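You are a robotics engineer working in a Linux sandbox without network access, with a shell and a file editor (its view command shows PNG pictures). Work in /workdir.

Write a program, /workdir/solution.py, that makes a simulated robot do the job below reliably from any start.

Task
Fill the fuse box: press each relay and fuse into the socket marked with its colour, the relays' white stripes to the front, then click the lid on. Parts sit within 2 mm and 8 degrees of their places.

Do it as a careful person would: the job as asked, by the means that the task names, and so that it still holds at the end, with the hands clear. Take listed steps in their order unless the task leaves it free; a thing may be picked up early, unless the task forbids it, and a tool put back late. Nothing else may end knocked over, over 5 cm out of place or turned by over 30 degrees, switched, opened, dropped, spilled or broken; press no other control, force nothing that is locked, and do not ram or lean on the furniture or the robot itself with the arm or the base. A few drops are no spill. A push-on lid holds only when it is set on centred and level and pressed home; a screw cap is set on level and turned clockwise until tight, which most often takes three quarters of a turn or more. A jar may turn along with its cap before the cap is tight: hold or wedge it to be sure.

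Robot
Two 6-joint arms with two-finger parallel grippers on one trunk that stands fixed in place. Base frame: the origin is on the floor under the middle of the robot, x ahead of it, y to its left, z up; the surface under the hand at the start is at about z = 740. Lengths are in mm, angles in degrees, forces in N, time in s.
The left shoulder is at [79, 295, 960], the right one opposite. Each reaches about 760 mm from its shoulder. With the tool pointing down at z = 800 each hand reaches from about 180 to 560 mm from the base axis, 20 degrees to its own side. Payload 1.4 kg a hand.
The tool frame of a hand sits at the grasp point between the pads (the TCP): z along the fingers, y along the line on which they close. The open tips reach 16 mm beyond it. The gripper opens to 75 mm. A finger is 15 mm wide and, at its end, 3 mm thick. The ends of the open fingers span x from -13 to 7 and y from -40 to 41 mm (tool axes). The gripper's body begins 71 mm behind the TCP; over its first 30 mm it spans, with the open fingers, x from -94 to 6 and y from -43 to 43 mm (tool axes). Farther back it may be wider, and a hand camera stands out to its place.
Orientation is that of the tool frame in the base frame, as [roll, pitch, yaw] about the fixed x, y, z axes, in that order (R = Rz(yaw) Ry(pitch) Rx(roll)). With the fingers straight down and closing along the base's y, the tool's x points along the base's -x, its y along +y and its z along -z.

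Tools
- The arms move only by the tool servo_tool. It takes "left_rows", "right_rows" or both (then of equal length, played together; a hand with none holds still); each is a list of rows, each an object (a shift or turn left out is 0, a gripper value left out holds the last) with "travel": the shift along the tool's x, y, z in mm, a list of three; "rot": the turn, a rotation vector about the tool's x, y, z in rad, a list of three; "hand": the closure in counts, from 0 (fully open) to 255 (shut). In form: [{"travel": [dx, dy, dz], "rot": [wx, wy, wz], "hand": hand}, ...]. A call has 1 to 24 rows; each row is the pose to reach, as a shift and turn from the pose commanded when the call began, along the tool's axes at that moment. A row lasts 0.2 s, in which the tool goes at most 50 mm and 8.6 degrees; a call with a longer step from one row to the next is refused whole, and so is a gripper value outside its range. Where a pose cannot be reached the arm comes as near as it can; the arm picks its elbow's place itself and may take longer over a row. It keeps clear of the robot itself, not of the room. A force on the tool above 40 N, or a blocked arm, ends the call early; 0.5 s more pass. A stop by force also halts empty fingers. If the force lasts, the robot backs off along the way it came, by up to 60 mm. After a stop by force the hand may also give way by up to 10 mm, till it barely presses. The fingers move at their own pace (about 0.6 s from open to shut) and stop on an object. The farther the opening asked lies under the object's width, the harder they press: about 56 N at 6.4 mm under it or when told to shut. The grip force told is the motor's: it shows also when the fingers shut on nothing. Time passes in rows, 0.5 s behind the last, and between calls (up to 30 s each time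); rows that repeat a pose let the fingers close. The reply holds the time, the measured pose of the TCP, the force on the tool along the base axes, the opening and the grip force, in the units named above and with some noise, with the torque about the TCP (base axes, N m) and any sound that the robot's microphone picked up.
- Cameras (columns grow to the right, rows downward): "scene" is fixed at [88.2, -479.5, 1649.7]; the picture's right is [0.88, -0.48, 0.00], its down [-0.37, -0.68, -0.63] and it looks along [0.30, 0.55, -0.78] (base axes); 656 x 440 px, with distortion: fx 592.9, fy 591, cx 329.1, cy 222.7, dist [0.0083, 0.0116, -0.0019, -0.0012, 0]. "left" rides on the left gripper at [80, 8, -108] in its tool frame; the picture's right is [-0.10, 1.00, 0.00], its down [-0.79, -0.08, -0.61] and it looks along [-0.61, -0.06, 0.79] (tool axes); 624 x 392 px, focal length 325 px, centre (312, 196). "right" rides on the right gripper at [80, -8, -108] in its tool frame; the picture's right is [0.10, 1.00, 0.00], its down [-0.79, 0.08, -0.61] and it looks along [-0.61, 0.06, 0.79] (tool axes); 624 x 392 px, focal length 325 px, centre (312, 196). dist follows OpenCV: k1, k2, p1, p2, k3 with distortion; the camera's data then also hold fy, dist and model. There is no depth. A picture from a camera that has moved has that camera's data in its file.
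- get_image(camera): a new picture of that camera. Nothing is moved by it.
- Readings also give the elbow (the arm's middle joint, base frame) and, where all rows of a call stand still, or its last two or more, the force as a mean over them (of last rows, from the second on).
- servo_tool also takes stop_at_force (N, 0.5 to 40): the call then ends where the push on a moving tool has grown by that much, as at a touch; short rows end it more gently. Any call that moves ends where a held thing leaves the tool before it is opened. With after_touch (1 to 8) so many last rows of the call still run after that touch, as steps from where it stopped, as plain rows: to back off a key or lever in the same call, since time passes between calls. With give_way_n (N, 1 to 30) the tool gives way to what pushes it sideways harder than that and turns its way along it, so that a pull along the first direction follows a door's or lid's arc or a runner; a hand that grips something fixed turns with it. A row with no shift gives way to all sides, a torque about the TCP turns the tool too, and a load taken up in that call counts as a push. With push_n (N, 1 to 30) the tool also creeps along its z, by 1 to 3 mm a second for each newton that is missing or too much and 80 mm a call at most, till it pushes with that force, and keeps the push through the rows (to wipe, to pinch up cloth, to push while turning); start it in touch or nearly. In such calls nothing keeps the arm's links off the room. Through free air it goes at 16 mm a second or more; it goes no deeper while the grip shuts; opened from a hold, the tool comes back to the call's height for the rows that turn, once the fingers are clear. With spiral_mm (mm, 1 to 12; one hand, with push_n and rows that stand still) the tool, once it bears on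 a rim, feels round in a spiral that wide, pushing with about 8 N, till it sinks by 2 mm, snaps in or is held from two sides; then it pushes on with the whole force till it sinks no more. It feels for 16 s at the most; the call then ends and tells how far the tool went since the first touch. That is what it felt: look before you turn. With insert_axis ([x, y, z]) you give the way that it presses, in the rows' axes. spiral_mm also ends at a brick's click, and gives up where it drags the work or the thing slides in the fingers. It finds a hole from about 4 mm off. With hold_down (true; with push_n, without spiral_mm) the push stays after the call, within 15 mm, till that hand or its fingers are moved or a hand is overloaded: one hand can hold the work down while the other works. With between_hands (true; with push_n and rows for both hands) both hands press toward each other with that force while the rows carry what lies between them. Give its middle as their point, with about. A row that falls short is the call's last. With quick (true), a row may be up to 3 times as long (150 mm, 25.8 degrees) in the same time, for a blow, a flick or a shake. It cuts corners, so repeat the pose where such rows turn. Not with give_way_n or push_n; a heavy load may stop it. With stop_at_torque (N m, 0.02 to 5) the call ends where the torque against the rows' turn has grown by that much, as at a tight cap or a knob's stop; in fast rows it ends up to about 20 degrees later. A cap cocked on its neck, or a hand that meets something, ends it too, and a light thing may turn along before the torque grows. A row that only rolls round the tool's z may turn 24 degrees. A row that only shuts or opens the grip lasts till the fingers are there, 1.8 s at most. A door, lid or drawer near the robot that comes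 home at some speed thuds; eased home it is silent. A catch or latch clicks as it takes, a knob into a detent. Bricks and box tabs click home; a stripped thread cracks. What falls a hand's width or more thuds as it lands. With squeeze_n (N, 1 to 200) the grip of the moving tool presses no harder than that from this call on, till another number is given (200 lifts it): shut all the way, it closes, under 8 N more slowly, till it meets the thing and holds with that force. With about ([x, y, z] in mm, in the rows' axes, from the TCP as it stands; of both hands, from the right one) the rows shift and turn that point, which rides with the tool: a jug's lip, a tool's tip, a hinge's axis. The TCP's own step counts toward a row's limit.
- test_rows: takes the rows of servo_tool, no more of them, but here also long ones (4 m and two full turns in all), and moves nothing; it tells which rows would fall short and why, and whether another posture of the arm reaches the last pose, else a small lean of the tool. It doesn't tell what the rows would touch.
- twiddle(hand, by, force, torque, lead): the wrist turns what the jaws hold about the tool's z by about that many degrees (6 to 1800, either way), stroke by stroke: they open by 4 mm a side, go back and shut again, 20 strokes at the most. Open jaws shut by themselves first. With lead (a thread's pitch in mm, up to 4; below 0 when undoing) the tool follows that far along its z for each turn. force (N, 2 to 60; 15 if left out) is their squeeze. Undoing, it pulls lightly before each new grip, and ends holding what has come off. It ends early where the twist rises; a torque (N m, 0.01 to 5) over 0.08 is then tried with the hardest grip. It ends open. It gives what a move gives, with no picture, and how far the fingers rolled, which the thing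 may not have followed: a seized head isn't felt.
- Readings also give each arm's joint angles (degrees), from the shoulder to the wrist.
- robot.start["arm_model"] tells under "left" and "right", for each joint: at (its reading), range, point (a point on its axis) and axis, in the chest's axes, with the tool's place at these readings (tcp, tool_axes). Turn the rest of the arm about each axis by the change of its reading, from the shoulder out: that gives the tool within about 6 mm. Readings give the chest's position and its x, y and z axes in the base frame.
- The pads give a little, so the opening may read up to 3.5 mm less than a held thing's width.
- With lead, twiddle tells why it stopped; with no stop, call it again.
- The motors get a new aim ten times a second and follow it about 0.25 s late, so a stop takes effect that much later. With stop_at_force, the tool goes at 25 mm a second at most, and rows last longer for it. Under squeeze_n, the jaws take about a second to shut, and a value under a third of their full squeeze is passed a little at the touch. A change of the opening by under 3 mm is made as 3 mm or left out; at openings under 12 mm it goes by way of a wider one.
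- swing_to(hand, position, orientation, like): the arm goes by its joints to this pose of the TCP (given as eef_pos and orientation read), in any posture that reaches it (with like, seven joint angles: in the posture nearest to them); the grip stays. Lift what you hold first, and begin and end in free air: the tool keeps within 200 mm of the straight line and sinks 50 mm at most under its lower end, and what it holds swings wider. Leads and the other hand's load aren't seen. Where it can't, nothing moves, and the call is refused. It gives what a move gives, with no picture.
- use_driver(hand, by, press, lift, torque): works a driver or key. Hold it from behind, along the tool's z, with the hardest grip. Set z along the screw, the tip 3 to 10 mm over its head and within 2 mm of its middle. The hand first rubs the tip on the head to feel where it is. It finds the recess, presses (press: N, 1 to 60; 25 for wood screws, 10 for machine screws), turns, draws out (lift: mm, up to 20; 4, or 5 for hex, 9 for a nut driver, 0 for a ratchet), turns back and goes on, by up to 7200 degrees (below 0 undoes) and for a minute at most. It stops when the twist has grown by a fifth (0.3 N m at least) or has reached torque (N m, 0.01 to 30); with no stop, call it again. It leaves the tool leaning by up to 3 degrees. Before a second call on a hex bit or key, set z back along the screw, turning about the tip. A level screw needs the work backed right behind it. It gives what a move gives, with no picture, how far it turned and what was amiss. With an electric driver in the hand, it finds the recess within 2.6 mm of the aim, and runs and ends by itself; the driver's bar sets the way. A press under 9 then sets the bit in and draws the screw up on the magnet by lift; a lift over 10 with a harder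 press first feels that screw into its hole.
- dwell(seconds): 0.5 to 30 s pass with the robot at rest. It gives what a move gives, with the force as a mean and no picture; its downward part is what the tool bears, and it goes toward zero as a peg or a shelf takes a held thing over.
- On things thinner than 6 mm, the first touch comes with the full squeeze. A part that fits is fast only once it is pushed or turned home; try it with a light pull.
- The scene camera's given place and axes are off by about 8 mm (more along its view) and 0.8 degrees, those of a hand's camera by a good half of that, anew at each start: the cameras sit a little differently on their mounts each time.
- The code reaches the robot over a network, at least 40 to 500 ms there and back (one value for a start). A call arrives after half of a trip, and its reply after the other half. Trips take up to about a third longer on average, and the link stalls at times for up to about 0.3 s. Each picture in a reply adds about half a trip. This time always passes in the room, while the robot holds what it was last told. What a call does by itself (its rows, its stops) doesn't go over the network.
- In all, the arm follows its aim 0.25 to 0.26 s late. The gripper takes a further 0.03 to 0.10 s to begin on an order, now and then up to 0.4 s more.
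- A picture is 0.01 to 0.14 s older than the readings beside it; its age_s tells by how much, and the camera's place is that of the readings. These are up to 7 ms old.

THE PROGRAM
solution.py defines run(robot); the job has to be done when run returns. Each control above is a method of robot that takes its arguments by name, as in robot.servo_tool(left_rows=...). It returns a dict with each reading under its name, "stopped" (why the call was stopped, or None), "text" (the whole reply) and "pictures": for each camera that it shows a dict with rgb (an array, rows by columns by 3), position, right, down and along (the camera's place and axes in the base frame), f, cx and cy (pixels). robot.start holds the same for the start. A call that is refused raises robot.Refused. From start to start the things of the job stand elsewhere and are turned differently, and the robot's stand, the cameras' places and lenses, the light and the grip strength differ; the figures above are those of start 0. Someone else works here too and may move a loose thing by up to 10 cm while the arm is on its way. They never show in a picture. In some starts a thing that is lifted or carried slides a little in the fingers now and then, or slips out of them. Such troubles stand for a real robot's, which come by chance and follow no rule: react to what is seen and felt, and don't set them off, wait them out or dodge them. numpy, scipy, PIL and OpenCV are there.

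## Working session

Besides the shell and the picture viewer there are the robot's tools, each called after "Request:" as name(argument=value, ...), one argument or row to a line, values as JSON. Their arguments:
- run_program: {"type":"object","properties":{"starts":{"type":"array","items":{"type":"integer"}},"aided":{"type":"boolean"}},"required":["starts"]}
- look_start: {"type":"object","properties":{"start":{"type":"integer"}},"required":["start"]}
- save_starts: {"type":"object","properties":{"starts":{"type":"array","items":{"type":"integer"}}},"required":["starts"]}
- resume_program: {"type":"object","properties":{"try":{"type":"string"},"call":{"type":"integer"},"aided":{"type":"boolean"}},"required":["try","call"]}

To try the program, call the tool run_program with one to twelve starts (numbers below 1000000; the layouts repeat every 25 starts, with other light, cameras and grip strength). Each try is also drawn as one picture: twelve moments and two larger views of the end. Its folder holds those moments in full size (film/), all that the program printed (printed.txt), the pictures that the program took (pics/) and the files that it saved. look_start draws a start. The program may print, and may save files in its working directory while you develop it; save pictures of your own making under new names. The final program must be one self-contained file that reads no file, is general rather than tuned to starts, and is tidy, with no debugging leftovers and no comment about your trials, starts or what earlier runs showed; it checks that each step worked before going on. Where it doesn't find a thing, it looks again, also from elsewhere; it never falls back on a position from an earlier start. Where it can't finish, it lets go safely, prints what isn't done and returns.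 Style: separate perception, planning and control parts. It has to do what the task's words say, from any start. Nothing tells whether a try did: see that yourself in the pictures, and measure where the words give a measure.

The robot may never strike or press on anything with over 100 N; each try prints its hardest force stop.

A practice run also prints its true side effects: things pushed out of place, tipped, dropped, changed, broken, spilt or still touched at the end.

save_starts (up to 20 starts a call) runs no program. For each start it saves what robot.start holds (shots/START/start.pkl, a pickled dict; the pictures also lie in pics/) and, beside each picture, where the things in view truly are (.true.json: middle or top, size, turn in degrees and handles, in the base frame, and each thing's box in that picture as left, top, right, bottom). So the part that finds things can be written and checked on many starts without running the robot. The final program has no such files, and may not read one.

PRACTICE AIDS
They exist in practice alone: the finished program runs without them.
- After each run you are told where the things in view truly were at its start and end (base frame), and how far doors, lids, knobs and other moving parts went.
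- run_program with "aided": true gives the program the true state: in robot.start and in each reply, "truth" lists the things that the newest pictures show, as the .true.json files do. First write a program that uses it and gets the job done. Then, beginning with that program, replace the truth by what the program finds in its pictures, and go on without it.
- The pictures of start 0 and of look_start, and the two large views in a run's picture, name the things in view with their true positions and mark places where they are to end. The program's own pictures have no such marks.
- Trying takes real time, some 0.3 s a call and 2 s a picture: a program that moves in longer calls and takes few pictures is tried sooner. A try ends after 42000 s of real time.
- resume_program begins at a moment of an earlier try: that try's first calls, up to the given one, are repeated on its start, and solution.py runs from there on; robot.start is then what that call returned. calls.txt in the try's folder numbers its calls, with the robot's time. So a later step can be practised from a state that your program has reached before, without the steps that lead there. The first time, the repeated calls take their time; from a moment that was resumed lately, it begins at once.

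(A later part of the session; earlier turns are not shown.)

```bash
cd /workdir && cat src/d_camera.py src/e_colours.py src/f_things.py
```

```text
# ======================================================================================
# Perception: the hand's own place in its camera
# ======================================================================================

# A finger's outline in the tool frame, y counted outward from its pad: down its back, round the tip, up its far edge.
FINGER_OUTLINE = np.array([(6.1, 20.8, -43.5), (6.0, 7.7, -11.6), (5.8, 3.0, 15.3), (6.5, 0.3, 16.0),
                           (-5.0, 0.1, 16.1), (-18.0, 0.2, 2.1), (-36.5, 1.4, -18.9)])
FINGER_BACKS = [[(6.5, 0, 16), (6, 3, 16), (6, 7.7, -11.6), (6, 0, -11.6)],
                [(6, 0, -11.6), (6, 7.7, -11.6), (6, 25, -52), (6, 25, -66), (6, 0, -66)]]
FINGER_PAD = [(6.5, 0, 16), (-5, 0, 16), (-18, 0, 2), (-65, 1, -50), (6, 0, -66)]
CROSSBAR = [(10, -75, -61), (10, 75, -61), (10, 75, -100), (10, -75, -100)]


class Edge:
    """A single edge of an outline."""
    weight = 1.0

    def __init__(self, ends, out):
        self.ends, self.out = ends, out

    def lines(self, eye):
        yield self.ends, self.out, 0.0, ANY_CONTRAST, self.weight


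def on_finger(points, sign, gap):
    return (np.array(points, float) + Y * gap / 2) * (1, sign, 1)


def fit_fingers(view, mount, gap):
    """The tool frame as the camera really sees it, found from the outline of the fingers."""
    pieces = []
    for sign in (-1, 1):
        outline = on_finger(FINGER_OUTLINE, sign, gap)
        pieces += [Edge(outline[i:i + 2], out) for i, out in enumerate([sign * Y] * 2 + [X + Z] + [-sign * Y] * 3)]
    return align(view, pieces, inverse(mount), (14, 14, 16), (5, 5, 5, 0.01, 0.01, 0.01), enough=1.1)


def cover_hand(view, mount, gap, pads=True):
    """Mask the gripper in a view; without the pads, what lies between them stays in sight."""
    view.covered[:] = 0
    seen = inverse(mount)
    view.cover(apply(seen, CROSSBAR))
    for sign in (-1, 1):
        for outline in FINGER_BACKS + [FINGER_PAD] * pads:
            view.cover(apply(seen, on_finger(outline, sign, gap)), margin=3 * pads)


# ======================================================================================
# Perception: colours
# ======================================================================================

HUES = {"red": 0, "orange": 22, "yellow": 51, "green": 131, "blue": 216, "purple": 268}


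def patch(view, seen, middle, size):
    """The colours on a rectangle or in a box of a shape; None where much of it is out of sight."""
    grid = np.stack(np.meshgrid(*(np.linspace(-s / 2, s / 2, 15 if s else 1) for s in size)), -1).reshape(-1, 3)
    pixels = view.pixels(apply(seen, grid + middle))
    usable = view.usable(pixels)
    return np.maximum(view.colours(pixels[None])[0][usable], 0) if usable.mean() > 0.8 else None


def purity(colours):
    return np.ptp(colours, axis=-1) / (colours.max(-1) + 40)


def hue(colours):
    red, green, blue = np.moveaxis(colours, -1, 0)
    return np.degrees(np.arctan2(np.sqrt(3) * (green - blue), 2 * red - green - blue))


def hue_gap(colours, name):
    return np.abs((hue(colours) - HUES[name] + 180) % 360 - 180)


def vivid(colours):
    """A patch's colour where lettering and glare wash it out least."""
    return np.median(colours[np.argsort(-purity(colours))[:len(colours) // 5]], axis=0)


def brightness(colours):
    return colours @ (0.3, 0.59, 0.11)


def name_colour(kind, colours, middle_grey=0.0):
    """Which of a kind's colours a lettered patch has; a brightness between them tells grey from black."""
    colour = vivid(colours)
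    name = min((name for name in kind.colours if name in HUES), key=lambda name: hue_gap(colour, name))
    if kind is Relay and (purity(colour) < 0.14 or hue_gap(colour, name) > 35):
        return "grey" if np.percentile(brightness(colours), 10) > middle_grey else "black"
    return name


def label_colour(view, seen, kind, y):
    """The colour that the box's label asks for at the socket at y."""
    middle = LABEL_X[kind], y, 0
    if kind is Relay:
        label, plate = patch(view, seen, middle, (7, 36, 0)), patch(view, seen, (SOCKETS[kind][0][0], y, 0), (26, 26, 0))
        return None if label is None or plate is None else name_colour(kind, label, 0.97 * np.median(plate))
    label, number = patch(view, seen, middle, (5, 20, 0)), patch(view, seen, middle, (5, 10, 0))
    if label is None or number is None:
        return None
    name = name_colour(kind, label)
    # In bright light orange pales toward yellow, but its number is white where yellow's is black.
    lighter = 100 * (brightness(number).mean() / brightness(label).mean() - 1)
    return "orange" if name == "yellow" and hue(vivid(label)) - lighter < 46 else name


def part_colour(view, seen, kind, holder_grey):
    """The colour of an upright part: a relay's by its top, a fuse's by its shaded front.

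    Gives None where the place doesn't show, and an empty name where no part stands there.
    """
    face = patch(view, seen, *(((0, 0, kind.height), (24, 24, 0)) if kind is Relay else ((-14.2, 0, 9), (0, 5, 14))))
    if face is None:
        return None
    colour = name_colour(kind, face, 0.85 * holder_grey)
    outline = Fit(view, kind.pieces(colour), seen, (1, 1, 0.5, 1, 1, 2), reaches=(3, 2)).support
    there = outline > 0.58 if kind is Relay else outline > 0.3 and np.median(purity(face)) > 0.2
    return colour if there else ""


def top_brightness(view, seen, pieces):
    """How bright the top of a shape's first block is, where the others don't hide it."""
    grid = np.stack(np.meshgrid(*(np.linspace(-half + 4, half - 4, 21) for half in pieces[0].half[:2]), 0), -1).reshape(-1, 3)
    for piece in pieces[1:]:
        if isinstance(piece, Block):
            grid = grid[~piece.hides(inverse(seen)[:3, 3], grid, 1.0)]
    pixels = view.pixels(apply(seen, grid))
    values = brightness(view.colours(pixels[None])[0])[view.usable(pixels)]
    return np.percentile(values, 65) if len(values) > 30 else None


# ======================================================================================
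# Perception: what stands where
# ======================================================================================

LOOSE_RISE = 8.0
ALL_TURNS = np.arange(-49, 50, 7)


class Seat:
    """A socket or a holder's slot.

    label is the colour that a socket asks for, holds that of the part in it, rise how far that part is above home.
    """

    def __init__(self, thing, kind, place, holds=None):
        self.thing, self.kind, self.place = thing, kind, place
        self.label, self.holds, self.rise, self.fast = None, holds, 0.0, False

    def __str__(self):
        return f"{self.kind.name} socket {SOCKETS[self.kind].index(self.place) + 1} ({self.label})"

    @property
    def done(self):
        return self.fast and self.holds == self.label

    def local(self, rise=None):
        return pose((*self.place, self.rise if rise is None else rise))

    def pose(self, arm, rise=None):
        return self.thing.pose(arm) @ self.local(rise)


class Thing:
    """Something that stands level. Each arm keeps its own sighting: the pose, and its sag at that time."""

    def __init__(self, name, body, expected):
        self.name, self.body, self.latest, self.height = name, body, pose(expected), expected[2]
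        self.seats, self.sightings = [], {}

    def pieces(self, without=None):
        parts = [placed(seat.kind.pieces(seat.holds), seat.local())
                 for seat in self.seats if seat.holds and seat is not without]
        return sum(parts, self.body())

    def pose(self, arm):
        return self.sightings[arm.side][0] if arm.side in self.sightings else self.latest

    def attend(self, arm):
        """Give the arm the sag that goes with its sighting."""
        if arm.side in self.sightings:
            arm.sag = self.sightings[arm.side][1].copy()

    def fit(self, arm, view, span=130.0, without=None):
        """Its fit in a view, at its last pose or else within span of that; None where it doesn't show."""
        pieces, guess = self.pieces(without), self.pose(arm)
        fit = align(view, pieces, inverse(arm.camera) @ guess, (14, 14, 14), (8, 8, 8, 2, 2, 2))
        if span and (fit.support < 0.85 or arm.side not in self.sightings):
            fit = best_of(filter(None, [fit, locate(view, arm.camera, pieces, guess, span, ALL_TURNS - yaw_of(guess))]))
        place = arm.camera @ fit.seen
        plausible = abs(place[2, 3] - self.height) < 30 and place[2, 2] > np.cos(np.radians(9))
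        return fit if plausible and fit.support > 0.65 and fit.count > 60 else None

    def sight(self, arm, view, **options):
        """Fit it in a view and keep the result."""
        fit = self.fit(arm, view, **options)
        if fit:
            arm.level_by(fit.seen)
            self.latest = arm.camera @ fit.seen
            self.sightings[arm.side] = self.latest, arm.sag.copy()
        return fit


def make_box():
    box = Thing("fuse box", box_pieces, (520, 40, BENCH_Z + BOX_HEIGHT))
    box.seats = [Seat(box, kind, place) for kind in (Relay, Fuse) for place in SOCKETS[kind]]
    return box


def make_holder(kind):
    holder = Thing(kind.name + " holder", lambda: holder_pieces(kind),
                   (440, 280 if kind is Relay else -230, BENCH_Z + HOLDER_HEIGHT))
    holder.seats = [Seat(holder, kind, place, "some " + kind.name) for place in HOLDER_SLOTS[kind]]
    return holder


def make_lid():
    return Thing("lid", lid_pieces, (590, 330, BENCH_Z + LID_HEIGHT))


def read_labels(box, view, fit):
    for seat in box.seats:
        seat.label = seat.label or label_colour(view, fit.seen, seat.kind, seat.place[1])
    return all(seat.label for seat in box.seats)


def read_slots(holder, view, fit):
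    """Note which part is in each slot that shows; true once all are known."""
    grey = top_brightness(view, fit.seen, holder.pieces())
    for seat in holder.seats:
        if grey and seat.holds and seat.holds not in seat.kind.colours:
            colour = part_colour(view, fit.seen @ seat.local(), seat.kind, grey)
            if colour is not None:
                seat.holds = colour or None
    return all(seat.holds in (None, *seat.kind.colours) for seat in holder.seats)


class Load:
    """What a hand holds. grip is its pose in the tool frame; it may slide along z and turn about y."""
    SLIDES = [pose(Z * slide, turn_about(Y * turn)) for slide in (0, -4, 4, -8, 8, -12) for turn in (0, -7, 7)]

    def __init__(self, pieces, width, grip):
        pitch = turn_vector(grip[:3, :3] @ POINTING_DOWN)[1]
        self.first = self.grip = pose(grip[:3, 3] * (1, 0, 1), turn_about(Y * pitch) @ POINTING_DOWN)
        self.pivot = pose(inverse(self.first)[:3, 3])
        self.pieces, self.width = placed(pieces, inverse(self.pivot)), width

    def track(self, arm, view):
        """Find it between the fingers and mask it in the view."""
        cover_hand(view, arm.mount, self.width + 1, pads=False)
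        guess = inverse(arm.mount) @ self.first @ self.pivot
        fit = max((Fit(view, self.pieces, guess, (1.2, 1, 4, 1, 3.5, 1), (5, 3, 2, 2), slide) for slide in self.SLIDES),
                  key=lambda fit: fit.count * fit.support - fit.strain)
        if fit.support > 0.55:
            self.grip = arm.mount @ fit.seen @ inverse(self.pivot)
        cover_hand(view, arm.mount, arm.gap)
        if self.pieces[0].colour != "clear":
            corners = apply(self.pivot, self.pieces[0].corners())
            view.cover(apply(inverse(arm.mount) @ self.grip, np.r_[corners, corners * (0.8, 0.8, 1) - Z * Fuse.pins]))
        return fit

    def tool_for(self, place):
        return place @ inverse(self.grip)
```

```bash
cd /workdir && cat src/k_plan.py src/m_arm.py
```

```text
# ======================================================================================
# Planning
# ======================================================================================

TRAVEL_Z = 860.0
LEANS = (20, 24, 28, 32, 36)
ROOM = 36.0


def at_height(tool, z):
    return shifted(tool, Z * (z - tool[2, 3]))


def grasp_of(kind, lean):
    """The tool in a part's frame: the fingertips end a little above its underside."""
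    return hand_pose((0, 0, 22.5 if kind is Relay else 21.5), 0, lean)


def lid_grasp(lean):
    """The tool in the lid's frame: the fingertips are on the ends of the handle."""
    return hand_pose((-5, 0, 19.5), 0, lean)


def room_at(arm, tools, height=TRAVEL_Z):
    """The least joint margin at these poses and on the way up from them."""
    return min(arm.margin(each) for tool in tools for each in (tool, at_height(tool, height)))


def choose_lean(arm, places, grasp, leans=LEANS, height=TRAVEL_Z):
    """The most upright hand that has room at all the places, else the one with the most room; and that room."""
    options = []
    for lean in leans:
        room = room_at(arm, [place @ grasp(lean) for place in places], height)
        if room >= ROOM:
            return lean, room
        options.append((room, lean))
    return max(options)[::-1]


def viewpoint(arm, target, distance=300.0):
    """A pose from which a point shows clear of the fingers; None where the arm reaches none."""
    out = target - arm.linkage.points[0]
    ahead = arm.mount[:3, 3] + distance * turn_about(-Y * 21) @ Z
    for lean in (0, 10, 20, 30, 38):
        for share in (0, 0.5, 1):
            turn = hand_pose((0, 0, 0), share * np.degrees(np.arctan2(out[1], out[0])), lean)
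            tool = shifted(turn, target - apply(turn, ahead))
            if tool[2, 3] >= TRAVEL_Z and arm.margin(tool) > 12:
                return tool
    return None


def search_targets(arm, near):
    """Points to look at for a thing: where it is expected, around there, then all the bench on that arm's side."""
    side = 1 if arm.side == "left" else -1
    bench = [np.array([x, side * y, near[2]]) for x in (380, 560) for y in (0, 200, 400)]
    around = [near + shift for shift in (0 * X, 70 * side * Y, -50 * X, -70 * side * Y, 50 * X)]
    return around[:2] + sorted(around[2:] + bench, key=lambda point: np.linalg.norm(point - near))


class Carry:
    """One arm takes a part from a seat to a socket."""

    def __init__(self, arm, source, socket):
        self.arm, self.source, self.socket = arm, source, socket
        self.lean, self.room = choose_lean(arm, [source.pose(arm), socket.pose(arm, 0)],
                                           lambda lean: grasp_of(source.kind, lean))

    @property
    def ease(self):
        return min(self.room, ROOM) - 0.3 * self.lean


def best_carry(arms, source, socket):
    return max((Carry(arm, source, socket) for arm in arms), key=lambda carry: carry.ease)


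def plan_part(arms, box, source, socket):
    """The carries that bring a part to its socket: one, or two by way of a free socket that both arms reach."""
    direct = best_carry(arms, source, socket)
    if direct.room >= ROOM - 6:
        return [direct]
    stops = [seat for seat in box.seats if seat.kind is socket.kind and not seat.holds and seat is not socket]
    stops = sorted(stops, key=lambda seat: abs(seat.pose(arms[0])[1, 3]))[:2]
    routes = [[direct]] + [[best_carry(arms, source, stop), best_carry(arms, stop, socket)] for stop in stops]
    route = max(routes, key=lambda carries: min(carry.ease for carry in carries))
    return route if min(carry.room for carry in route) > 8 else None


def plan_next(arms, box, holders):
    """The next carry, or None. Parts that rest in the box come first, then those that must change hands."""
    for seat in box.seats:
        if seat.holds and not seat.done:
            sockets = [seat] if seat.holds == seat.label else \
                [other for other in box.seats if other.label == seat.holds and other.kind is seat.kind and not other.holds]
            carries = [best_carry(arms, seat, socket) for socket in sockets]
            return max(carries, key=lambda carry: (carry.room > 8, abs(carry.socket.pose(carry.arm)[1, 3])), default=None)
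    for holder in holders:
        kind = holder.seats[0].kind
        sockets = [seat for seat in box.seats if seat.kind is kind and not seat.holds]
        for socket in sorted(sockets, key=lambda seat: -abs(seat.pose(arms[0])[1, 3] - holder.latest[1, 3])):
            for source in holder.seats:
                route = source.holds == socket.label and plan_part(arms, box, source, socket)
                if route:
                    return route[0]
    return None


# ======================================================================================
# Control: one arm with its gripper and camera
# ======================================================================================

WRIST = np.array([-44.0, 0.0, -186.0])
FULL_GAP = 75.0


def rows_between(first, second, pace, turn_pace):
    shift, turn = difference(first, second)
    return max(np.linalg.norm(shift) / pace, np.linalg.norm(turn) / turn_pace, 1e-6)


class Linkage:
    """The arm's joints, to tell which poses it reaches."""
    JOINTS = [0, 1, 3, 4, 5, 6]

    def __init__(self, start, side):
        model, chest = start["arm_model"][side], np.array(start["chest position"])
        self.rest, self.limits = np.array(model["at"])[self.JOINTS], np.array(model["range"])[self.JOINTS]
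        self.points, self.axes = np.array(model["point"])[self.JOINTS] + chest, unit(np.array(model["axis"])[self.JOINTS])
        self.tool = pose(model["tcp"] + chest, Rotation.from_matrix(np.array(model["tool_axes"]).T).as_matrix())

    def forward(self, angles):
        """The tool's pose and how it changes with each joint."""
        chain, points, axes = np.eye(4), [], []
        turns = turn_about(self.axes * (angles - self.rest)[:, None])
        for point, axis, turn in zip(self.points, self.axes, turns):
            points.append(apply(chain, point))
            axes.append(chain[:3, :3] @ axis)
            chain = chain @ pose(point - turn @ point, turn)
        tool = chain @ self.tool
        return tool, np.c_[np.radians(np.cross(axes, tool[:3, 3] - points)), axes].T

    def angles(self, goal):
        """Joint angles that reach a pose, or None."""
        angles, scale = self.rest.copy(), np.array([1, 1, 1, 3, 3, 3])
        for _ in range(30):
            tool, jacobian = self.forward(angles)
            error, jacobian = np.concatenate(difference(tool, goal)) * scale, jacobian * scale[:, None]
            if np.linalg.norm(error) < 0.05:
                return angles
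            change = np.linalg.solve(jacobian.T @ jacobian + 0.01 * np.eye(6), jacobian.T @ error)
            angles += change * min(1, 25 / np.abs(change).max())
        return None

    def margin(self, goal):
        """Degrees left to the nearest joint limit at a pose; below 0 where it isn't reached."""
        angles = self.angles(goal)
        return -90.0 if angles is None else min((angles - self.limits[:, 0]).min(), (self.limits[:, 1] - angles).min())


class Arm:
    """Poses here are believed ones: the readings, turned about the wrist by the sag seen in pictures."""

    def __init__(self, robot, side):
        self.robot, self.side = robot, side
        self.linkage = Linkage(robot.start, side)
        self.sag, self.clicked = 2.0 * Y, False
        self.take(robot.start)
        self.trim()
        picture = robot.start["pictures"][side]
        self.balance = colour_balance(picture)
        view = View(picture, self.balance)
        self.told_mount, self.mount_fits = inverse(self.read) @ view.told, []
        self.calibrate(view)

    def calibrate(self, view):
        """Find the camera's place on the hand; the best of the first few pictures counts."""
        self.mount_fits.append(fit_fingers(view, self.told_mount, self.gap))
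        self.mount = inverse(best_of(self.mount_fits).seen)

    def take(self, reply):
        self.reply = reply
        self.clicked |= any(word in str(reply.get("heard")) for word in ("snap", "click"))
        turn = Rotation.from_euler("xyz", reply[self.side + "_orientation"], degrees=True).as_matrix()
        self.read = pose(reply[self.side + "_eef_pos"], turn)
        self.gap, self.force = reply[self.side + "_finger_gap"], np.array(reply[self.side + "_ft_force"])

    def heading(self, tool):
        """The turn about the vertical from the base's x to the arm's plane."""
        out = apply(tool, WRIST) - self.linkage.points[0]
        return turn_about(Z * np.degrees(np.arctan2(out[1], out[0])))

    def sagged(self, tool, sign):
        wrist, turn = apply(tool, WRIST), turn_about(sign * self.heading(tool) @ self.sag)
        return pose(wrist - turn @ wrist, turn) @ tool

    @property
    def tool(self):
        return self.sagged(self.read, 1)

    @property
    def goal(self):
        return self.sagged(self.aim, 1)

    @property
    def camera(self):
        return self.tool @ self.mount

    def margin(self, goal):
        return self.linkage.margin(self.sagged(goal, -1))

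    def level_by(self, seen):
        """Learn the sag from the seen pose of a thing that is known to be level."""
        for _ in range(2):
            up = (self.camera @ seen)[:3, 2]
            self.sag += self.heading(self.read).T @ np.degrees(np.cross(up, Z))

    def look(self):
        view = View(self.robot.get_image(camera=self.side)["pictures"][self.side], self.balance)
        if len(self.mount_fits) < 4 and self.gap > FULL_GAP - 2:
            self.calibrate(view)
        cover_hand(view, self.mount, self.gap)
        return view

    def trim(self):
        """Take the command's present lead over the readings as the one to keep."""
        self.aim = self.read

    def play(self, goals, gap=None, **options):
        """Go through poses, a row each, or more where one would be too long."""
        corners, poses = [self.aim] + [self.sagged(goal, -1) for goal in goals], []
        for last, corner in zip(corners, corners[1:]):
            count = int(rows_between(last, corner, 48, 8.2)) + 1
            poses += [between(last, corner, (row + 1) / count) for row in range(count)]
        for first in range(0, len(poses), 24):
            steps = [inverse(self.aim) @ row for row in poses[first:first + 24]]
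            rows = [{"travel": step[:3, 3].tolist(), "rot": np.radians(turn_vector(step)).tolist()} for step in steps]
            if gap is not None:
                for row in rows:
                    row["hand"] = int(round(np.clip(254 * (1 - gap / FULL_GAP), 0, 255))) if gap else 255
            self.take(self.robot.servo_tool(**{self.side + "_rows": rows}, **options))
            self.aim = self.aim @ steps[-1]
            if self.reply["stopped"]:
                self.trim()
                break
        return self.reply

    def move(self, *goals, pace=35.0, gap=None, settle=1, **options):
        """Go in straight lines through the goals, at most pace mm a row, and ease into the last."""
        corners = [self.goal, *goals]
        lengths = [rows_between(last, corner, pace, 6.5) for last, corner in zip(corners, corners[1:])]
        marks = np.r_[0, np.cumsum(lengths)]
        count = int(np.ceil(marks[-1])) + 2
        speeds = np.minimum(np.minimum(0.5 * np.arange(1, count + 1), 0.25 * 2.0 ** np.arange(count)[::-1]), 1)
        poses = []
        for way in np.cumsum(speeds) / speeds.sum() * marks[-1]:
            leg = min(np.searchsorted(marks, way), len(lengths)) - 1
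            poses.append(between(corners[leg], corners[leg + 1], (way - marks[leg]) / lengths[leg]))
        return self.play(poses + poses[-1:] * settle, gap, **options)

    def grip(self, gap, **options):
        return self.play([self.goal] * 2, gap, **options)
```

```bash
cd /workdir && cat src/p_skills.py src/y_run.py; cat dev/dbg.py; cat dev/lib.py
```

```text
# ======================================================================================
# Control: the steps of the job
# ======================================================================================

ENTRY_TILT = 8.0
ENTRY_OFFSETS = (2.5, 2.5, 4.5, 0.5, 2.5, 6.5, -1.5, 3.5, 1.5, 8.5, -3.5, 2.5)


class Setback(Exception):
    """A step didn't work."""


class Worker:
    def __init__(self, robot):
        self.arms = [Arm(robot, "left"), Arm(robot, "right")]
        self.box, self.holders, self.lid = make_box(), [make_holder(Relay), make_holder(Fuse)], make_lid()

    def arm_near(self, place):
        return self.arms[int(place[1, 3] < 0)]

    def travel(self, arm, goal, gap=None, height=TRAVEL_Z):
        """Rise, cross over everything and come down to the goal, with the other hand out of the way."""
        for other in self.arms:
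            if other is not arm and abs(other.goal[1, 3] - goal[1, 3]) < 330:
                self.park(other)
        start = arm.goal
        if np.linalg.norm((goal - start)[:2, 3]) < 12:
            return arm.move(goal, gap=gap)
        return arm.move(at_height(start, max(start[2, 3], height)), at_height(goal, max(goal[2, 3], height)), goal, gap=gap)

    def park(self, arm):
        rest = hand_pose((330, 360 if arm.side == "left" else -360, 930), 0, 10)
        arm.move(at_height(arm.goal, max(arm.goal[2, 3], TRAVEL_Z)), rest)

    def find(self, thing, arms=None, read=None):
        """Look for a thing from one place after another, till it is found and read has all it needs."""
        first = self.arm_near(thing.latest)
        for arm in arms or sorted(self.arms, key=lambda arm: arm is not first):
            found, targets = None, search_targets(arm, thing.pose(arm)[:3, 3])
            while targets:
                target = targets.pop(0)
                tool = viewpoint(arm, target)
                if tool is None:
                    continue
                self.travel(arm, tool)
                view = arm.look()
                fit = thing.sight(arm, view, span=160 + np.linalg.norm(target - thing.pose(arm)[:3, 3]))
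                if fit and (read is None or read(thing, view, fit)):
                    return
                if fit and not found:
                    found, targets = fit, search_targets(arm, thing.pose(arm)[:3, 3])
        raise Setback(f"the {thing.name} wasn't found")

    def survey(self):
        for arm in self.arms:
            self.find(self.box, [arm], read_labels if arm is self.arms[-1] else None)
        for holder in self.holders:
            self.find(holder, read=read_slots)

    # Taking hold

    def take(self, arm, thing, local, grasp, width):
        """Close in on something that sits in a thing, looking twice on the way, and grip it; gives its grip."""
        thing.attend(arm)
        for height in (60, 26):
            before = thing.pose(arm) @ local @ grasp
            self.travel(arm, shifted(before, Z * height), gap=min(width + 16, FULL_GAP))
            if not thing.sight(arm, arm.look()):
                self.find(thing, [arm])
            arm.trim()
            if np.linalg.norm((thing.pose(arm) @ local @ grasp - before)[:3, 3]) > height / 2.5:
                raise Setback(f"the {thing.name} has moved")
        goal = thing.pose(arm) @ local @ grasp
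        arm.move(goal, pace=12)
        if arm.tool[2, 3] - goal[2, 3] < 6:
            arm.grip(0)
            if abs(arm.gap - width + 1) < 3:
                return inverse(arm.tool) @ thing.pose(arm) @ local
        self.let_go(arm, width)
        raise Setback(f"the fingers missed at the {thing.name}")

    def let_go(self, arm, width, height=45):
        arm.grip(min(width + 15, FULL_GAP))
        arm.move(shifted(arm.goal, Z * height), pace=14)

    def watch(self, arm, load):
        """A picture with the load found and masked in it."""
        if arm.gap < load.width - 4:
            raise Setback("it slipped out of the fingers")
        view = arm.look()
        load.track(arm, view)
        return view

    def line_up(self, arm, load):
        """See the load and the box in one picture, so that the next move sets one right to the other."""
        if not self.box.sight(arm, self.watch(arm, load), span=40):
            raise Setback("the fuse box doesn't show")
        arm.trim()

    def held_in_box(self, arm, load):
        """The load's pose in the box's frame, while it bears on the box."""
        fit = self.box.fit(arm, self.watch(arm, load), span=0)
        return inverse(fit.seen) @ inverse(arm.mount) @ load.grip if fit else None

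    def press(self, arm, travel):
        """Push straight down, harder and harder, on something that is travel short of home, till it clicks."""
        home = shifted(arm.goal, Z * (arm.tool[2, 3] - arm.goal[2, 3] - travel))
        for depth in range(12, 48, 5):
            if arm.clicked:
                break
            if arm.move(shifted(home, -Z * depth), pace=4, settle=0)["stopped"] or arm.force[2] > 33:
                break
        arm.move(home, pace=8, settle=0)
        return arm.clicked

    # Relays and fuses

    def try_entry(self, arm, load, socket, back, aside, tilt=ENTRY_TILT, draw=9.0):
        """Set the front pins down behind their holes, then draw them in while the part comes upright.

        aside is the command's sideways lead that keeps the draw straight. Gives the part's pose in the socket.
        """
        toe = pose((-0.4 * socket.kind.length, 0, -socket.kind.pins))

        def tool(depth, drawn, slant):
            shift = toe[:3, 3] * X + (back - drawn * draw, drawn * aside, -depth)
            return load.tool_for(socket.pose(arm, 0) @ pose(shift, turn_about(-Y * slant * tilt)) @ inverse(toe))

        arm.move(tool(-20, 0, 1), tool(-8, 0, 1), pace=8)
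        self.line_up(arm, load)
        arm.clicked = False
        shares = (0.2, 0.4, 0.6, 0.8, 1, 1)
        arm.play([tool(depth, 0, 1) for depth in (-6, -4, -2, 0, 1, 1.5)] + [tool(2, share, 1) for share in shares]
                 + [tool(2.5 + 2.5 * share, 1 - 0.55 * share ** 2, 1 - 1.125 * share) for share in shares]
                 + [tool(6, 2.5 / draw, 0)] * 2)
        place = self.held_in_box(arm, load)
        return place if place is None else inverse(socket.local(0)) @ place

    def enter(self, arm, load, socket):
        pass

    def check_seat(self, arm, socket):
        """Measure how far the part in a socket stands above home; it is fast if it clicked and is down."""
        view = arm.look()
        fit = self.box.sight(arm, view, span=40, without=socket)
        if not fit:
            return
        pieces = socket.kind.pieces(socket.holds)
        part = best_of(Fit(view, pieces, fit.seen @ socket.local(rise), (0.6, 0.6, 2, 1.5, 1.5, 1.5), reaches=(5, 3, 2))
                       for rise in (0, 4, LOOSE_RISE))
        if part.support > 0.55:
            rise = (inverse(fit.seen) @ part.seen)[2, 3]
            socket.fast &= rise < 4
            socket.rise = 0.0 if socket.fast else max(rise, 0)

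    def push_home(self, arm, socket, lean):
        """Press on a part's top with the shut fingers."""
        grasp = hand_pose((0, 0, 0), 0, lean)
        touch = shifted(grasp, Z * socket.kind.height - apply(grasp, FINGER_OUTLINE[3]) * (1, 0, 1))
        self.box.attend(arm)
        for height in (40, 12):
            self.travel(arm, shifted(socket.pose(arm) @ touch, Z * height), gap=0)
            self.box.sight(arm, arm.look(), span=40)
            arm.trim()
        arm.move(socket.pose(arm) @ touch, pace=5)
        arm.clicked = False
        socket.fast = self.press(arm, socket.rise)
        arm.move(shifted(arm.goal, Z * 20), shifted(arm.goal, Z * 30), pace=14, gap=socket.kind.width + 15)
        self.check_seat(arm, socket)

    def carry(self, carry):
        arm, source, socket = carry.arm, carry.source, carry.socket
        kind, colour = source.kind, source.holds
        grip = self.take(arm, source.thing, source.local(), grasp_of(kind, carry.lean), kind.width)
        load = Load(kind.pieces(colour, close=True), kind.width, grip)
        source.holds, source.rise = None, 0.0
        arm.move(shifted(arm.goal, Z * 22), pace=9, settle=0)
        socket.rise = self.enter(arm, load, socket)
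        socket.holds = colour
        clearance = apply(inverse(load.grip), FINGER_OUTLINE[3])[2]
        socket.fast = colour == socket.label and clearance > 1 and self.press(arm, socket.rise)
        self.let_go(arm, kind.width)
        self.check_seat(arm, socket)
        if colour == socket.label and not socket.fast:
            self.push_home(arm, socket, carry.lean)

    # The lid

    def close_lid(self):
        self.find(self.lid)
        seat = pose((-1, 0, LID_ON))
        height = self.box.latest[2, 3] + Relay.height + LID_HEIGHT + 35
        options = [(choose_lean(arm, [self.lid.pose(arm), self.box.pose(arm) @ seat], lid_grasp, (26, 30, 34, 38, 42, 46), height), arm)
                   for arm in self.arms]
        (lean, _), arm = max(options, key=lambda option: option[0][1])
        load = Load(lid_pieces(), HANDLE[1], self.take(arm, self.lid, np.eye(4), lid_grasp(lean), HANDLE[1]))

        def tool(above):
            return load.tool_for(shifted(self.box.pose(arm) @ seat, Z * above))

        rim = LID_HEIGHT - LID_ON
        arm.move(shifted(arm.goal, Z * 20), pace=9, settle=0)
        self.box.attend(arm)
        self.travel(arm, tool(rim + 36), height=height)
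        self.line_up(arm, load)
        arm.move(tool(rim + 8), pace=10)
        self.line_up(arm, load)
        arm.move(tool(0), pace=3)
        self.held_in_box(arm, load)
        arm.clicked = False
        done = self.press(arm, 1.5)
        self.held_in_box(arm, load)
        self.let_go(arm, HANDLE[1])
        arm.look()
        return done


LID_ON = 35.8


def run(robot):
    worker = Worker(robot)
    worker.survey()
    setbacks = 0
    while setbacks < 6:
        carry = plan_next(worker.arms, worker.box, worker.holders)
        if carry is None:
            break
        try:
            worker.carry(carry)
        except Setback as setback:
            print(setback)
            setbacks += 1
    worker.close_lid()
    for arm in worker.arms:
        worker.park(arm)


# ---- dev instrumentation
import pickle, time, traceback
np.set_printoptions(suppress=True,precision=2,linewidth=200)
LOG=[]; RB=[None]
class Rec:
    def __init__(s,robot): s.r=robot; s.start=robot.start; s.Refused=robot.Refused; s.last=robot.start; s.truth=robot.start.get('truth'); s.n=0
    def __getattr__(s,name):
        def call(**kw):
            r=getattr(s.r,name)(**kw); s.n+=1
            q=r
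            if name=='get_image':
                q=dict(r); q['pictures']={c:{**p,'rgb':cv2.imencode('.png',p['rgb'])[1]} for c,p in r['pictures'].items()}
            LOG.append(dict(name=name,kw=kw,r=q,last=s.last,n=s.n))
            if name=='get_image': s.truth=r.get('truth')
            elif name!='test_rows':
                s.last=r
                x=[l for l in r['text'].split('\n') if not l.startswith(('left_','right_','chest','time_s','left joints','right joints','stops so'))]
                if x: say('REPLY',x)
            return r
        return call
def P6(T): return np.r_[T[:3,3],turn_vector(T)]
TRACE=open('trace.txt','w')
_print=print
def say(*a): _print(f'[{RB[0].n} {RB[0].last["time_s"]:.0f}s]',*a,flush=True,file=TRACE)
def print(*a): _print(*a); say('PRINT',*a)
def hook(owner,name,after=None,before=None):
    isdict=isinstance(owner,dict); old=owner[name] if isdict else getattr(owner,name)
    def new(*a,**k):
        if before: before(*a,**k)
        r=old(*a,**k)
        if after: after(r,*a,**k)
        return r
    if isdict: owner[name]=new
    else: setattr(owner,name,new)
def mark(**k):
    if LOG: LOG[-1].setdefault('marks',[]).append(k)
def _sight(f,t,arm,view,**k):
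    say('  see',t.name,arm.side,*((P6(t.latest),'sup %.2f'%f.support,f.count,'sag',arm.sag[:2]) if f else ('NONE',)))
    mark(what='sight',name=t.name,seen=f and f.seen,mount=arm.mount,camera=arm.camera,gap=arm.gap,seats=[(s.holds,s.rise) for s in t.seats])
hook(Thing,'sight',_sight)
def _track(f,l,arm,view):
    say('  held',P6(inverse(l.first)@l.grip),'sup %.2f'%f.support,f.count)
    mark(what='track',first=l.first,grip=l.grip,mount=arm.mount,colour=l.pieces[0].colour,width=l.width)
hook(Load,'track',_track)
hook(Arm,'calibrate',lambda r,a,v: say('  mount',a.side,P6(inverse(a.told_mount)@inverse(a.mount_fits[-1].seen))[:3],'%.2f'%a.mount_fits[-1].support))
hook(Worker,'survey',lambda r,w: say('SURVEY',[s.label for s in w.box.seats],[[s.holds for s in h.seats] for h in w.holders]))
hook(Worker,'carry',before=lambda w,c: say('CARRY',c.arm.side,c.source.holds,'from',c.source.thing.name,c.source.place,'to',c.socket,'lean',c.lean,'room %.0f'%c.room))
hook(Worker,'held_in_box',lambda r,w,a,l: say('  inbox',None if r is None else P6(r),'F',a.force,'lead',(a.aim-a.read)[:3,3]))
hook(Worker,'take',lambda r,w,a,t,lo,g,*x,**k: say('  took',P6(g@r),'gap',a.gap))
hook(Worker,'press',lambda r,w,a,h: say('  pressed',r,[(e['n'],e['r'][a.side+'_ft_force'][2]) for e in LOG[-8:] if e['name']=='servo_tool']))
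hook(Worker,'check_seat',lambda r,w,a,s: say('  seat',s,s.holds,'rise %.1f'%s.rise))
hook(Worker,'push_home',before=lambda w,a,s,l: say('PUSH HOME',s))
_run=run
def run(robot):
    RB[0]=Rec(robot); t0=time.process_time()
    try: _run(RB[0])
    except Exception: say('CRASH',traceback.format_exc()); _print('CRASH')
    finally:
        say('END cpu %.0f'%(time.process_time()-t0),'pictures',sum(e['name']=='get_image' for e in LOG))
        pickle.dump(LOG,open('log.pkl','wb'))
import glob, pickle, json, sys, time, os
for _f in sorted(glob.glob('/workdir/src/[a-y]_*.py')): exec(compile(open(_f).read(),_f,'exec'))
np.set_printoptions(suppress=True,precision=2,linewidth=200)
def start(s): return pickle.load(open(f'/workdir/shots/{s}/start.pkl','rb'))
def truth(s):
    d={}
    for c in ['scene','left','right']:
        for t in json.load(open(f'/workdir/shots/{s}/pics/000_{c}.true.json'))['things']: d[(t['name'],tuple(t['centre']))]=t
    return list(d.values())
def overlay(view,fits,sc=2,crop=None,gamma=1):
    im=(255*(np.clip(view.rgb,0,255)/255)**gamma).astype(np.uint8)[:,:,::-1].copy()
    im=cv2.resize(im,None,fx=sc,fy=sc,interpolation=cv2.INTER_CUBIC)
    cov=cv2.resize(view.covered,None,fx=sc,fy=sc,interpolation=cv2.INTER_NEAREST)
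    cs,_=cv2.findContours(cov,cv2.RETR_LIST,cv2.CHAIN_APPROX_NONE); cv2.drawContours(im,cs,-1,(255,128,0),1)
    for f in fits:
        if f is None or not f.count: continue
        px=view.pixels(apply(f.seen,f.edges.points))
        for p,ok in zip(px,f.found):
            cv2.circle(im,tuple(np.round(((p+.5)*sc-.5)*16).astype(int).tolist()),int(16*max(.7,sc/4)),(0,255,0) if ok else (0,0,255),-1,cv2.LINE_AA,4)
    if crop: im=im[crop[1]*sc:crop[3]*sc,crop[0]*sc:crop[2]*sc]
    return im
def montage(ims,cols,name='a',labels=None):
    h=max(i.shape[0] for i in ims); w=max(i.shape[1] for i in ims)
    ims=[np.pad(i,((0,h-i.shape[0]),(0,w-i.shape[1]),(0,0))) for i in ims]
    for i,l in zip(ims,labels or []): cv2.putText(i,str(l),(4,16),0,.55,(0,255,255),2)
    while len(ims)%cols: ims.append(np.zeros_like(ims[0]))
    cv2.imwrite(f'/workdir/view/{name}.png',np.vstack([np.hstack(ims[i:i+cols]) for i in range(0,len(ims),cols)]))
def readpose(r,side): return pose(r[side+'_eef_pos'],Rotation.from_euler('xyz',r[side+'_orientation'],degrees=True).as_matrix())
COL={Relay:['grey','grey','black','purple','black'],Fuse:['yellow','yellow','green','green','orange','orange','red','blue']}
def mounts(S):
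    M={};B={}
    for side in ('left','right'):
        B[side]=colour_balance(S['pictures'][side])
        v=View(S['pictures'][side],B[side]); nom=inverse(readpose(S,side))@v.told
        M[side]=inverse(fit_fingers(v,nom,75).seen)
    return M,B
def load_log(run):
    L=pickle.load(open(glob.glob(f'/workdir/runs/{run}*/log.pkl')[0],'rb'))
    for e in L:
        if e['name']=='get_image':
            for p in e['r']['pictures'].values():
                if p['rgb'].ndim<3: p['rgb']=cv2.imdecode(p['rgb'],1)
    return L
class FakeRobot:
    def __init__(s,S): s.start=S
def P6(T): return np.r_[T[:3,3],turn_vector(T)]
```

```bash
cd /workdir && cat dev/z_ent.py; diff keep/src015/p_skills.py src/p_skills.py; ls runs | tail -30; cat dev/t35.py; cat dev/t34.py
```

```text
VAR={'E':(2.5,8,9),'F':(2.5,12,9),'G':(2.5,8,7),'H':(1.8,12,7)}
_cnt=[0]
def _enter(w,arm,load,socket):
    w.box.attend(arm)
    w.travel(arm, load.tool_for(socket.pose(arm, socket.kind.pins + 26)))
    w.line_up(arm, load)
    h=yaw_of(arm.heading(arm.tool)); tn=-np.tan(np.radians(h-12*np.sign(h)))
    names=list(VAR); _cnt[0]+=1; k=_cnt[0]%len(names); names=names[k:]+names[:k]; fb=0
    for i,n in enumerate(names+['E','F']*5):
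        back,tilt,draw=VAR[n]
        r=w.try_entry(arm,load,socket,back,tn*draw+fb,tilt,draw)
        ok=r is not None and r[2,3]<9.8
        say('VARIANT',n,socket.kind.name,arm.side,i,ok)
        if ok and i>=len(names)-1: return r[2,3]
        if not ok and r is not None and i>=3: fb-=0.7*r[1,3]
        arm.move(shifted(arm.goal,Z*(12 if ok else 10)),pace=5,settle=0)
    raise Setback('no entry')
Worker.enter=_enter
_survey=Worker.survey
def _s(w):
    a=w.arms[0]; k=int(a.robot.start['left_eef_pos'][0]*10)%1000; out=[]
    a.move(hand_pose((380,250,900),0,20))
    ys=(-50,50,150,220,290,360,440)
    for y in ys:
      for z in (757,785,860):
        for lean,yaw in [(0,0),(20,0),(36,0),(54,0),(20,30),(20,-30),(36,30),(36,-30),(-36,-90),(-36,90),(-36,-120),(0,-90),(0,60),(54,-90),(54,-45)][(RUNK[0]%2)::2]:
            xs=np.arange(430,195,-10); rows=[]
            for x in xs:
                st=inverse(a.aim)@hand_pose((x,y,z),yaw,lean); rows.append({'travel':st[:3,3].tolist(),'rot':np.radians(turn_vector(st)).tolist()})
            r=a.robot.r.test_rows(left_rows=rows); out.append((y,z,lean,yaw,r['text'].split('\n')[0]))
    pickle.dump((out,{k:v for k,v in a.robot.start.items() if k!='pictures'}),open('map.pkl','wb'))
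    _survey(w)
RUNK=[0]
def _s2(w):
    RUNK[0]=int(round(w.arms[0].robot.start['left_eef_pos'][0]*10)); _s(w)
Worker.survey=_s2
def _cl(w): pass
Worker.close_lid=_cl
def _ph(w,a,s,l): pass
Worker.push_home=_ph
13,16d12
< def clicked(reply):
<     return any(word in str(reply.get("heard")) for word in ("snap", "click"))
< 
< 
79d74
<         grip = inverse(arm.tool) @ thing.pose(arm) @ local
83c78
<                 return grip
---
>                 return inverse(arm.tool) @ thing.pose(arm) @ local
110,111c105,107
<     def press(self, arm, home):
<         """Push straight down, harder and harder, till it clicks; then ease off."""
---
>     def press(self, arm, travel):
>         """Push straight down, harder and harder, on something that is travel short of home, till it clicks."""
>         home = shifted(arm.goal, Z * (arm.tool[2, 3] - arm.goal[2, 3] - travel))
113,114c109,111
<             reply = arm.move(shifted(home, -Z * depth), pace=4, settle=0)
<             if clicked(reply) or reply["stopped"] or arm.force[2] > 33:
---
>             if arm.clicked:
>                 break
>             if arm.move(shifted(home, -Z * depth), pace=4, settle=0)["stopped"] or arm.force[2] > 33:
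116,117c113,114
<         eased = arm.move(home, pace=8, settle=0)
<         return clicked(reply) or clicked(eased)
---
>         arm.move(home, pace=8, settle=0)
>         return arm.clicked
121,122c118,122
<     def enter(self, arm, load, socket):
<         """Set the front pins down behind their holes, then draw them in while the part comes upright."""
---
>     def try_entry(self, arm, load, socket, back, aside, tilt=ENTRY_TILT, draw=9.0):
>         """Set the front pins down behind their holes, then draw them in while the part comes upright.
> 
>         aside is the command's sideways lead that keeps the draw straight. Gives the part's pose in the socket.
>         """
125,127c125,127
<         def tool(depth, back=0.0, tilt=0.0):
<             place = socket.pose(arm, 0) @ pose(toe[:3, 3] * X + (back, 0, -depth), turn_about(-Y * tilt))
<             return load.tool_for(place @ inverse(toe))
---
>         def tool(depth, drawn, slant):
>             shift = toe[:3, 3] * X + (back - drawn * draw, drawn * aside, -depth)
>             return load.tool_for(socket.pose(arm, 0) @ pose(shift, turn_about(-Y * slant * tilt)) @ inverse(toe))
129,130c129
<         self.box.attend(arm)
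<         self.travel(arm, tool(-26, 0, ENTRY_TILT))
---
>         arm.move(tool(-20, 0, 1), tool(-8, 0, 1), pace=8)
132,144c131,140
<         for back in ENTRY_OFFSETS:
<             arm.move(tool(-20, back, ENTRY_TILT), tool(-8, back, ENTRY_TILT), pace=8)
<             self.line_up(arm, load)
<             down = [tool(depth, back, ENTRY_TILT) for depth in (-6, -4, -2, 0, 1, 1.5)]
<             draw = [tool(2, back - 9 * share, ENTRY_TILT) for share in (0.2, 0.4, 0.6, 0.8, 1, 1)]
<             right = [tool(2.5 + 2.5 * share, back - 9 + 5 * share ** 2, ENTRY_TILT - (ENTRY_TILT + 1) * share)
<                      for share in (0.2, 0.4, 0.6, 0.8, 1, 1)]
<             arm.play(down + draw + right + [tool(6, back - 2.5)] * 2)
<             place = self.held_in_box(arm, load)
<             if place is not None and place[2, 3] < 9.8:
<                 return tool(socket.kind.pins, back - 2.5)
<             arm.move(tool(-4, back - 2.5), pace=5, settle=0)
<         raise Setback(f"the part doesn't go into {socket}")
---
>         arm.clicked = False
>         shares = (0.2, 0.4, 0.6, 0.8, 1, 1)
>         arm.play([tool(depth, 0, 1) for depth in (-6, -4, -2, 0, 1, 1.5)] + [tool(2, share, 1) for share in shares]
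>                  + [tool(2.5 + 2.5 * share, 1 - 0.55 * share ** 2, 1 - 1.125 * share) for share in shares]
>                  + [tool(6, 2.5 / draw, 0)] * 2)
>         place = self.held_in_box(arm, load)
>         return place if place is None else inverse(socket.local(0)) @ place
> 
>     def enter(self, arm, load, socket):
>         pass
147c143
<         """Measure how far the part in a socket stands above home."""
---
>         """Measure how far the part in a socket stands above home; it is fast if it clicked and is down."""
153,155c149,150
<         fits = [Fit(view, pieces, fit.seen @ socket.local(rise), (0.6, 0.6, 2, 1.5, 1.5, 1.5), reaches=(5, 3, 2))
<                 for rise in (0, 4, LOOSE_RISE)]
<         part = best_of(fits)
---
>         part = best_of(Fit(view, pieces, fit.seen @ socket.local(rise), (0.6, 0.6, 2, 1.5, 1.5, 1.5), reaches=(5, 3, 2))
>                        for rise in (0, 4, LOOSE_RISE))
158c153,169
<             socket.rise = rise if rise > 2 else 0.0
---
>             socket.fast &= rise < 4
>             socket.rise = 0.0 if socket.fast else max(rise, 0)
> 
>     def push_home(self, arm, socket, lean):
>         """Press on a part's top with the shut fingers."""
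>         grasp = hand_pose((0, 0, 0), 0, lean)
>         touch = shifted(grasp, Z * socket.kind.height - apply(grasp, FINGER_OUTLINE[3]) * (1, 0, 1))
>         self.box.attend(arm)
>         for height in (40, 12):
>             self.travel(arm, shifted(socket.pose(arm) @ touch, Z * height), gap=0)
>             self.box.sight(arm, arm.look(), span=40)
>             arm.trim()
>         arm.move(socket.pose(arm) @ touch, pace=5)
>         arm.clicked = False
>         socket.fast = self.press(arm, socket.rise)
>         arm.move(shifted(arm.goal, Z * 20), shifted(arm.goal, Z * 30), pace=14, gap=socket.kind.width + 15)
>         self.check_seat(arm, socket)
165,173c176,181
<         if source is socket:
<             home = load.tool_for(socket.pose(arm, 0))
<         else:
<             source.holds, source.rise = None, 0.0
<             arm.move(shifted(arm.goal, Z * 22), pace=9, settle=0)
<             home = self.enter(arm, load, socket)
<             socket.holds, socket.rise = colour, LOOSE_RISE
<         if colour == socket.label and self.press(arm, home):
<             socket.rise = 0.0
---
>         source.holds, source.rise = None, 0.0
>         arm.move(shifted(arm.goal, Z * 22), pace=9, settle=0)
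>         socket.rise = self.enter(arm, load, socket)
>         socket.holds = colour
>         clearance = apply(inverse(load.grip), FINGER_OUTLINE[3])[2]
>         socket.fast = colour == socket.label and clearance > 1 and self.press(arm, socket.rise)
175a184,185
>         if colour == socket.label and not socket.fast:
>             self.push_home(arm, socket, carry.lean)
181c191
<         seat = pose((-0.5, 0, LID_ON))
---
>         seat = pose((-1, 0, LID_ON))
199,201c209,212
<         print(self.held_in_box(arm, load))
<         done = self.press(arm, tool(0))
<         print(self.held_in_box(arm, load))
---
>         self.held_in_box(arm, load)
>         arm.clicked = False
>         done = self.press(arm, 1.5)
>         self.held_in_box(arm, load)
207c218
< LID_ON = 32.0
---
> LID_ON = 35.8
016_start1
016_start2
016_start3
016_start5
016_start6
016_start7
017_start10
017_start11
017_start12
017_start13
017_start14
017_start15
017_start16
017_start17
017_start18
017_start19
017_start8
017_start9
018_start11
018_start13
018_start14
018_start17
018_start8
018_start9
019_start12
019_start13
019_start15
019_start18
019_start19
019_start9
exec(open('/workdir/dev/lib.py').read())
import pickle
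out=[]
for s in [f'017_start{s}' for s in range(8,20)]+['018_start9','018_start13']:
    L=load_log(s); mount={}
    for e in L:
        if e['name']!='get_image': continue
        side=list(e['r']['pictures'])[0]; p=e['r']['pictures'][side]
        ms=[m for m in e.get('marks',[]) if m['what']=='sight']
        if not ms: continue
        cam=ms[-1]['camera']; v=View(p)
        for t in e['r']['truth']:
            if ('relay' in t['name'] or 'fuse' in t['name']) and 'holder' not in t['name'] and 'lid' not in t['name'] and (t['tilt']>25 or t['centre'][2]<762) and np.linalg.norm(np.array(t['centre'])-e['last'][side+'_eef_pos'])>40:
                c=apply(inverse(cam),t['centre']); px=v.pixels(c)
                cover_hand(v,ms[-1]['mount'],ms[-1]['gap'])
                if c[2]>0 and v.usable(px+np.array([(0,0),(20,20),(-20,20),(20,-20),(-20,-20)])).all(): out.append((s,e['n'],side,t,p,ms[-1],px,c[2]))
pickle.dump(out,open('/workdir/dev/lying.pkl','wb'))
seen={}
for o in out:
    s,n,side,t,p,_,px,d=o; k=(s,t['name'],tuple(np.round(np.array(t['centre'])/8)))
    seen.setdefault(k,[]).append(o)
ims=[];lab=[]
for k,v in seen.items():
    s,n,side,t,p,_,px,d=min(v,key=lambda x:x[-1])
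    print(s,n,t['name'],t['centre'],t['yaw'],t['tilt'],len(v),'%.0f'%d)
    r=int(42*325/d)
    im=cv2.getRectSubPix(p['rgb'][:,:,::-1].copy(),(2*r,2*r),tuple(px)); ims.append(cv2.resize(im,(200,200),interpolation=cv2.INTER_CUBIC)); lab.append(f'{s[9:]}/{n}')
montage(ims[:35],7,labels=lab)
exec(open('/workdir/dev/lib.py').read())
S=start(0); L={s:Linkage(S,s) for s in ('left','right')}
def row(side,p,lean,yaws):
    return ' '.join('%4.0f'%L[side].margin(hand_pose(p,y,lean)) for y in yaws)
yaws=range(-150,181,30)
print('yaws',' '*22,' '.join('%4d'%y for y in yaws))
for p in [(498,-130,806),(498,-40,806),(498,60,806),(350,-160,790),(450,-250,790),(560,-330,790),(350,-100,757),(400,-200,757),(500,-300,757),(600,-300,757)]:
    for lean in ((55,45,-45,-35) if p[2]>760 else (45,20,0,-35)): print(p,'%4d'%lean,' '*3,row('right',p,lean,yaws))
for s in (4,20):
    for t in truth(s):
        if 'fuse' in t['name'] and (t['centre'][2]<760 or 'holder' in t['name']): print(s,t)
```

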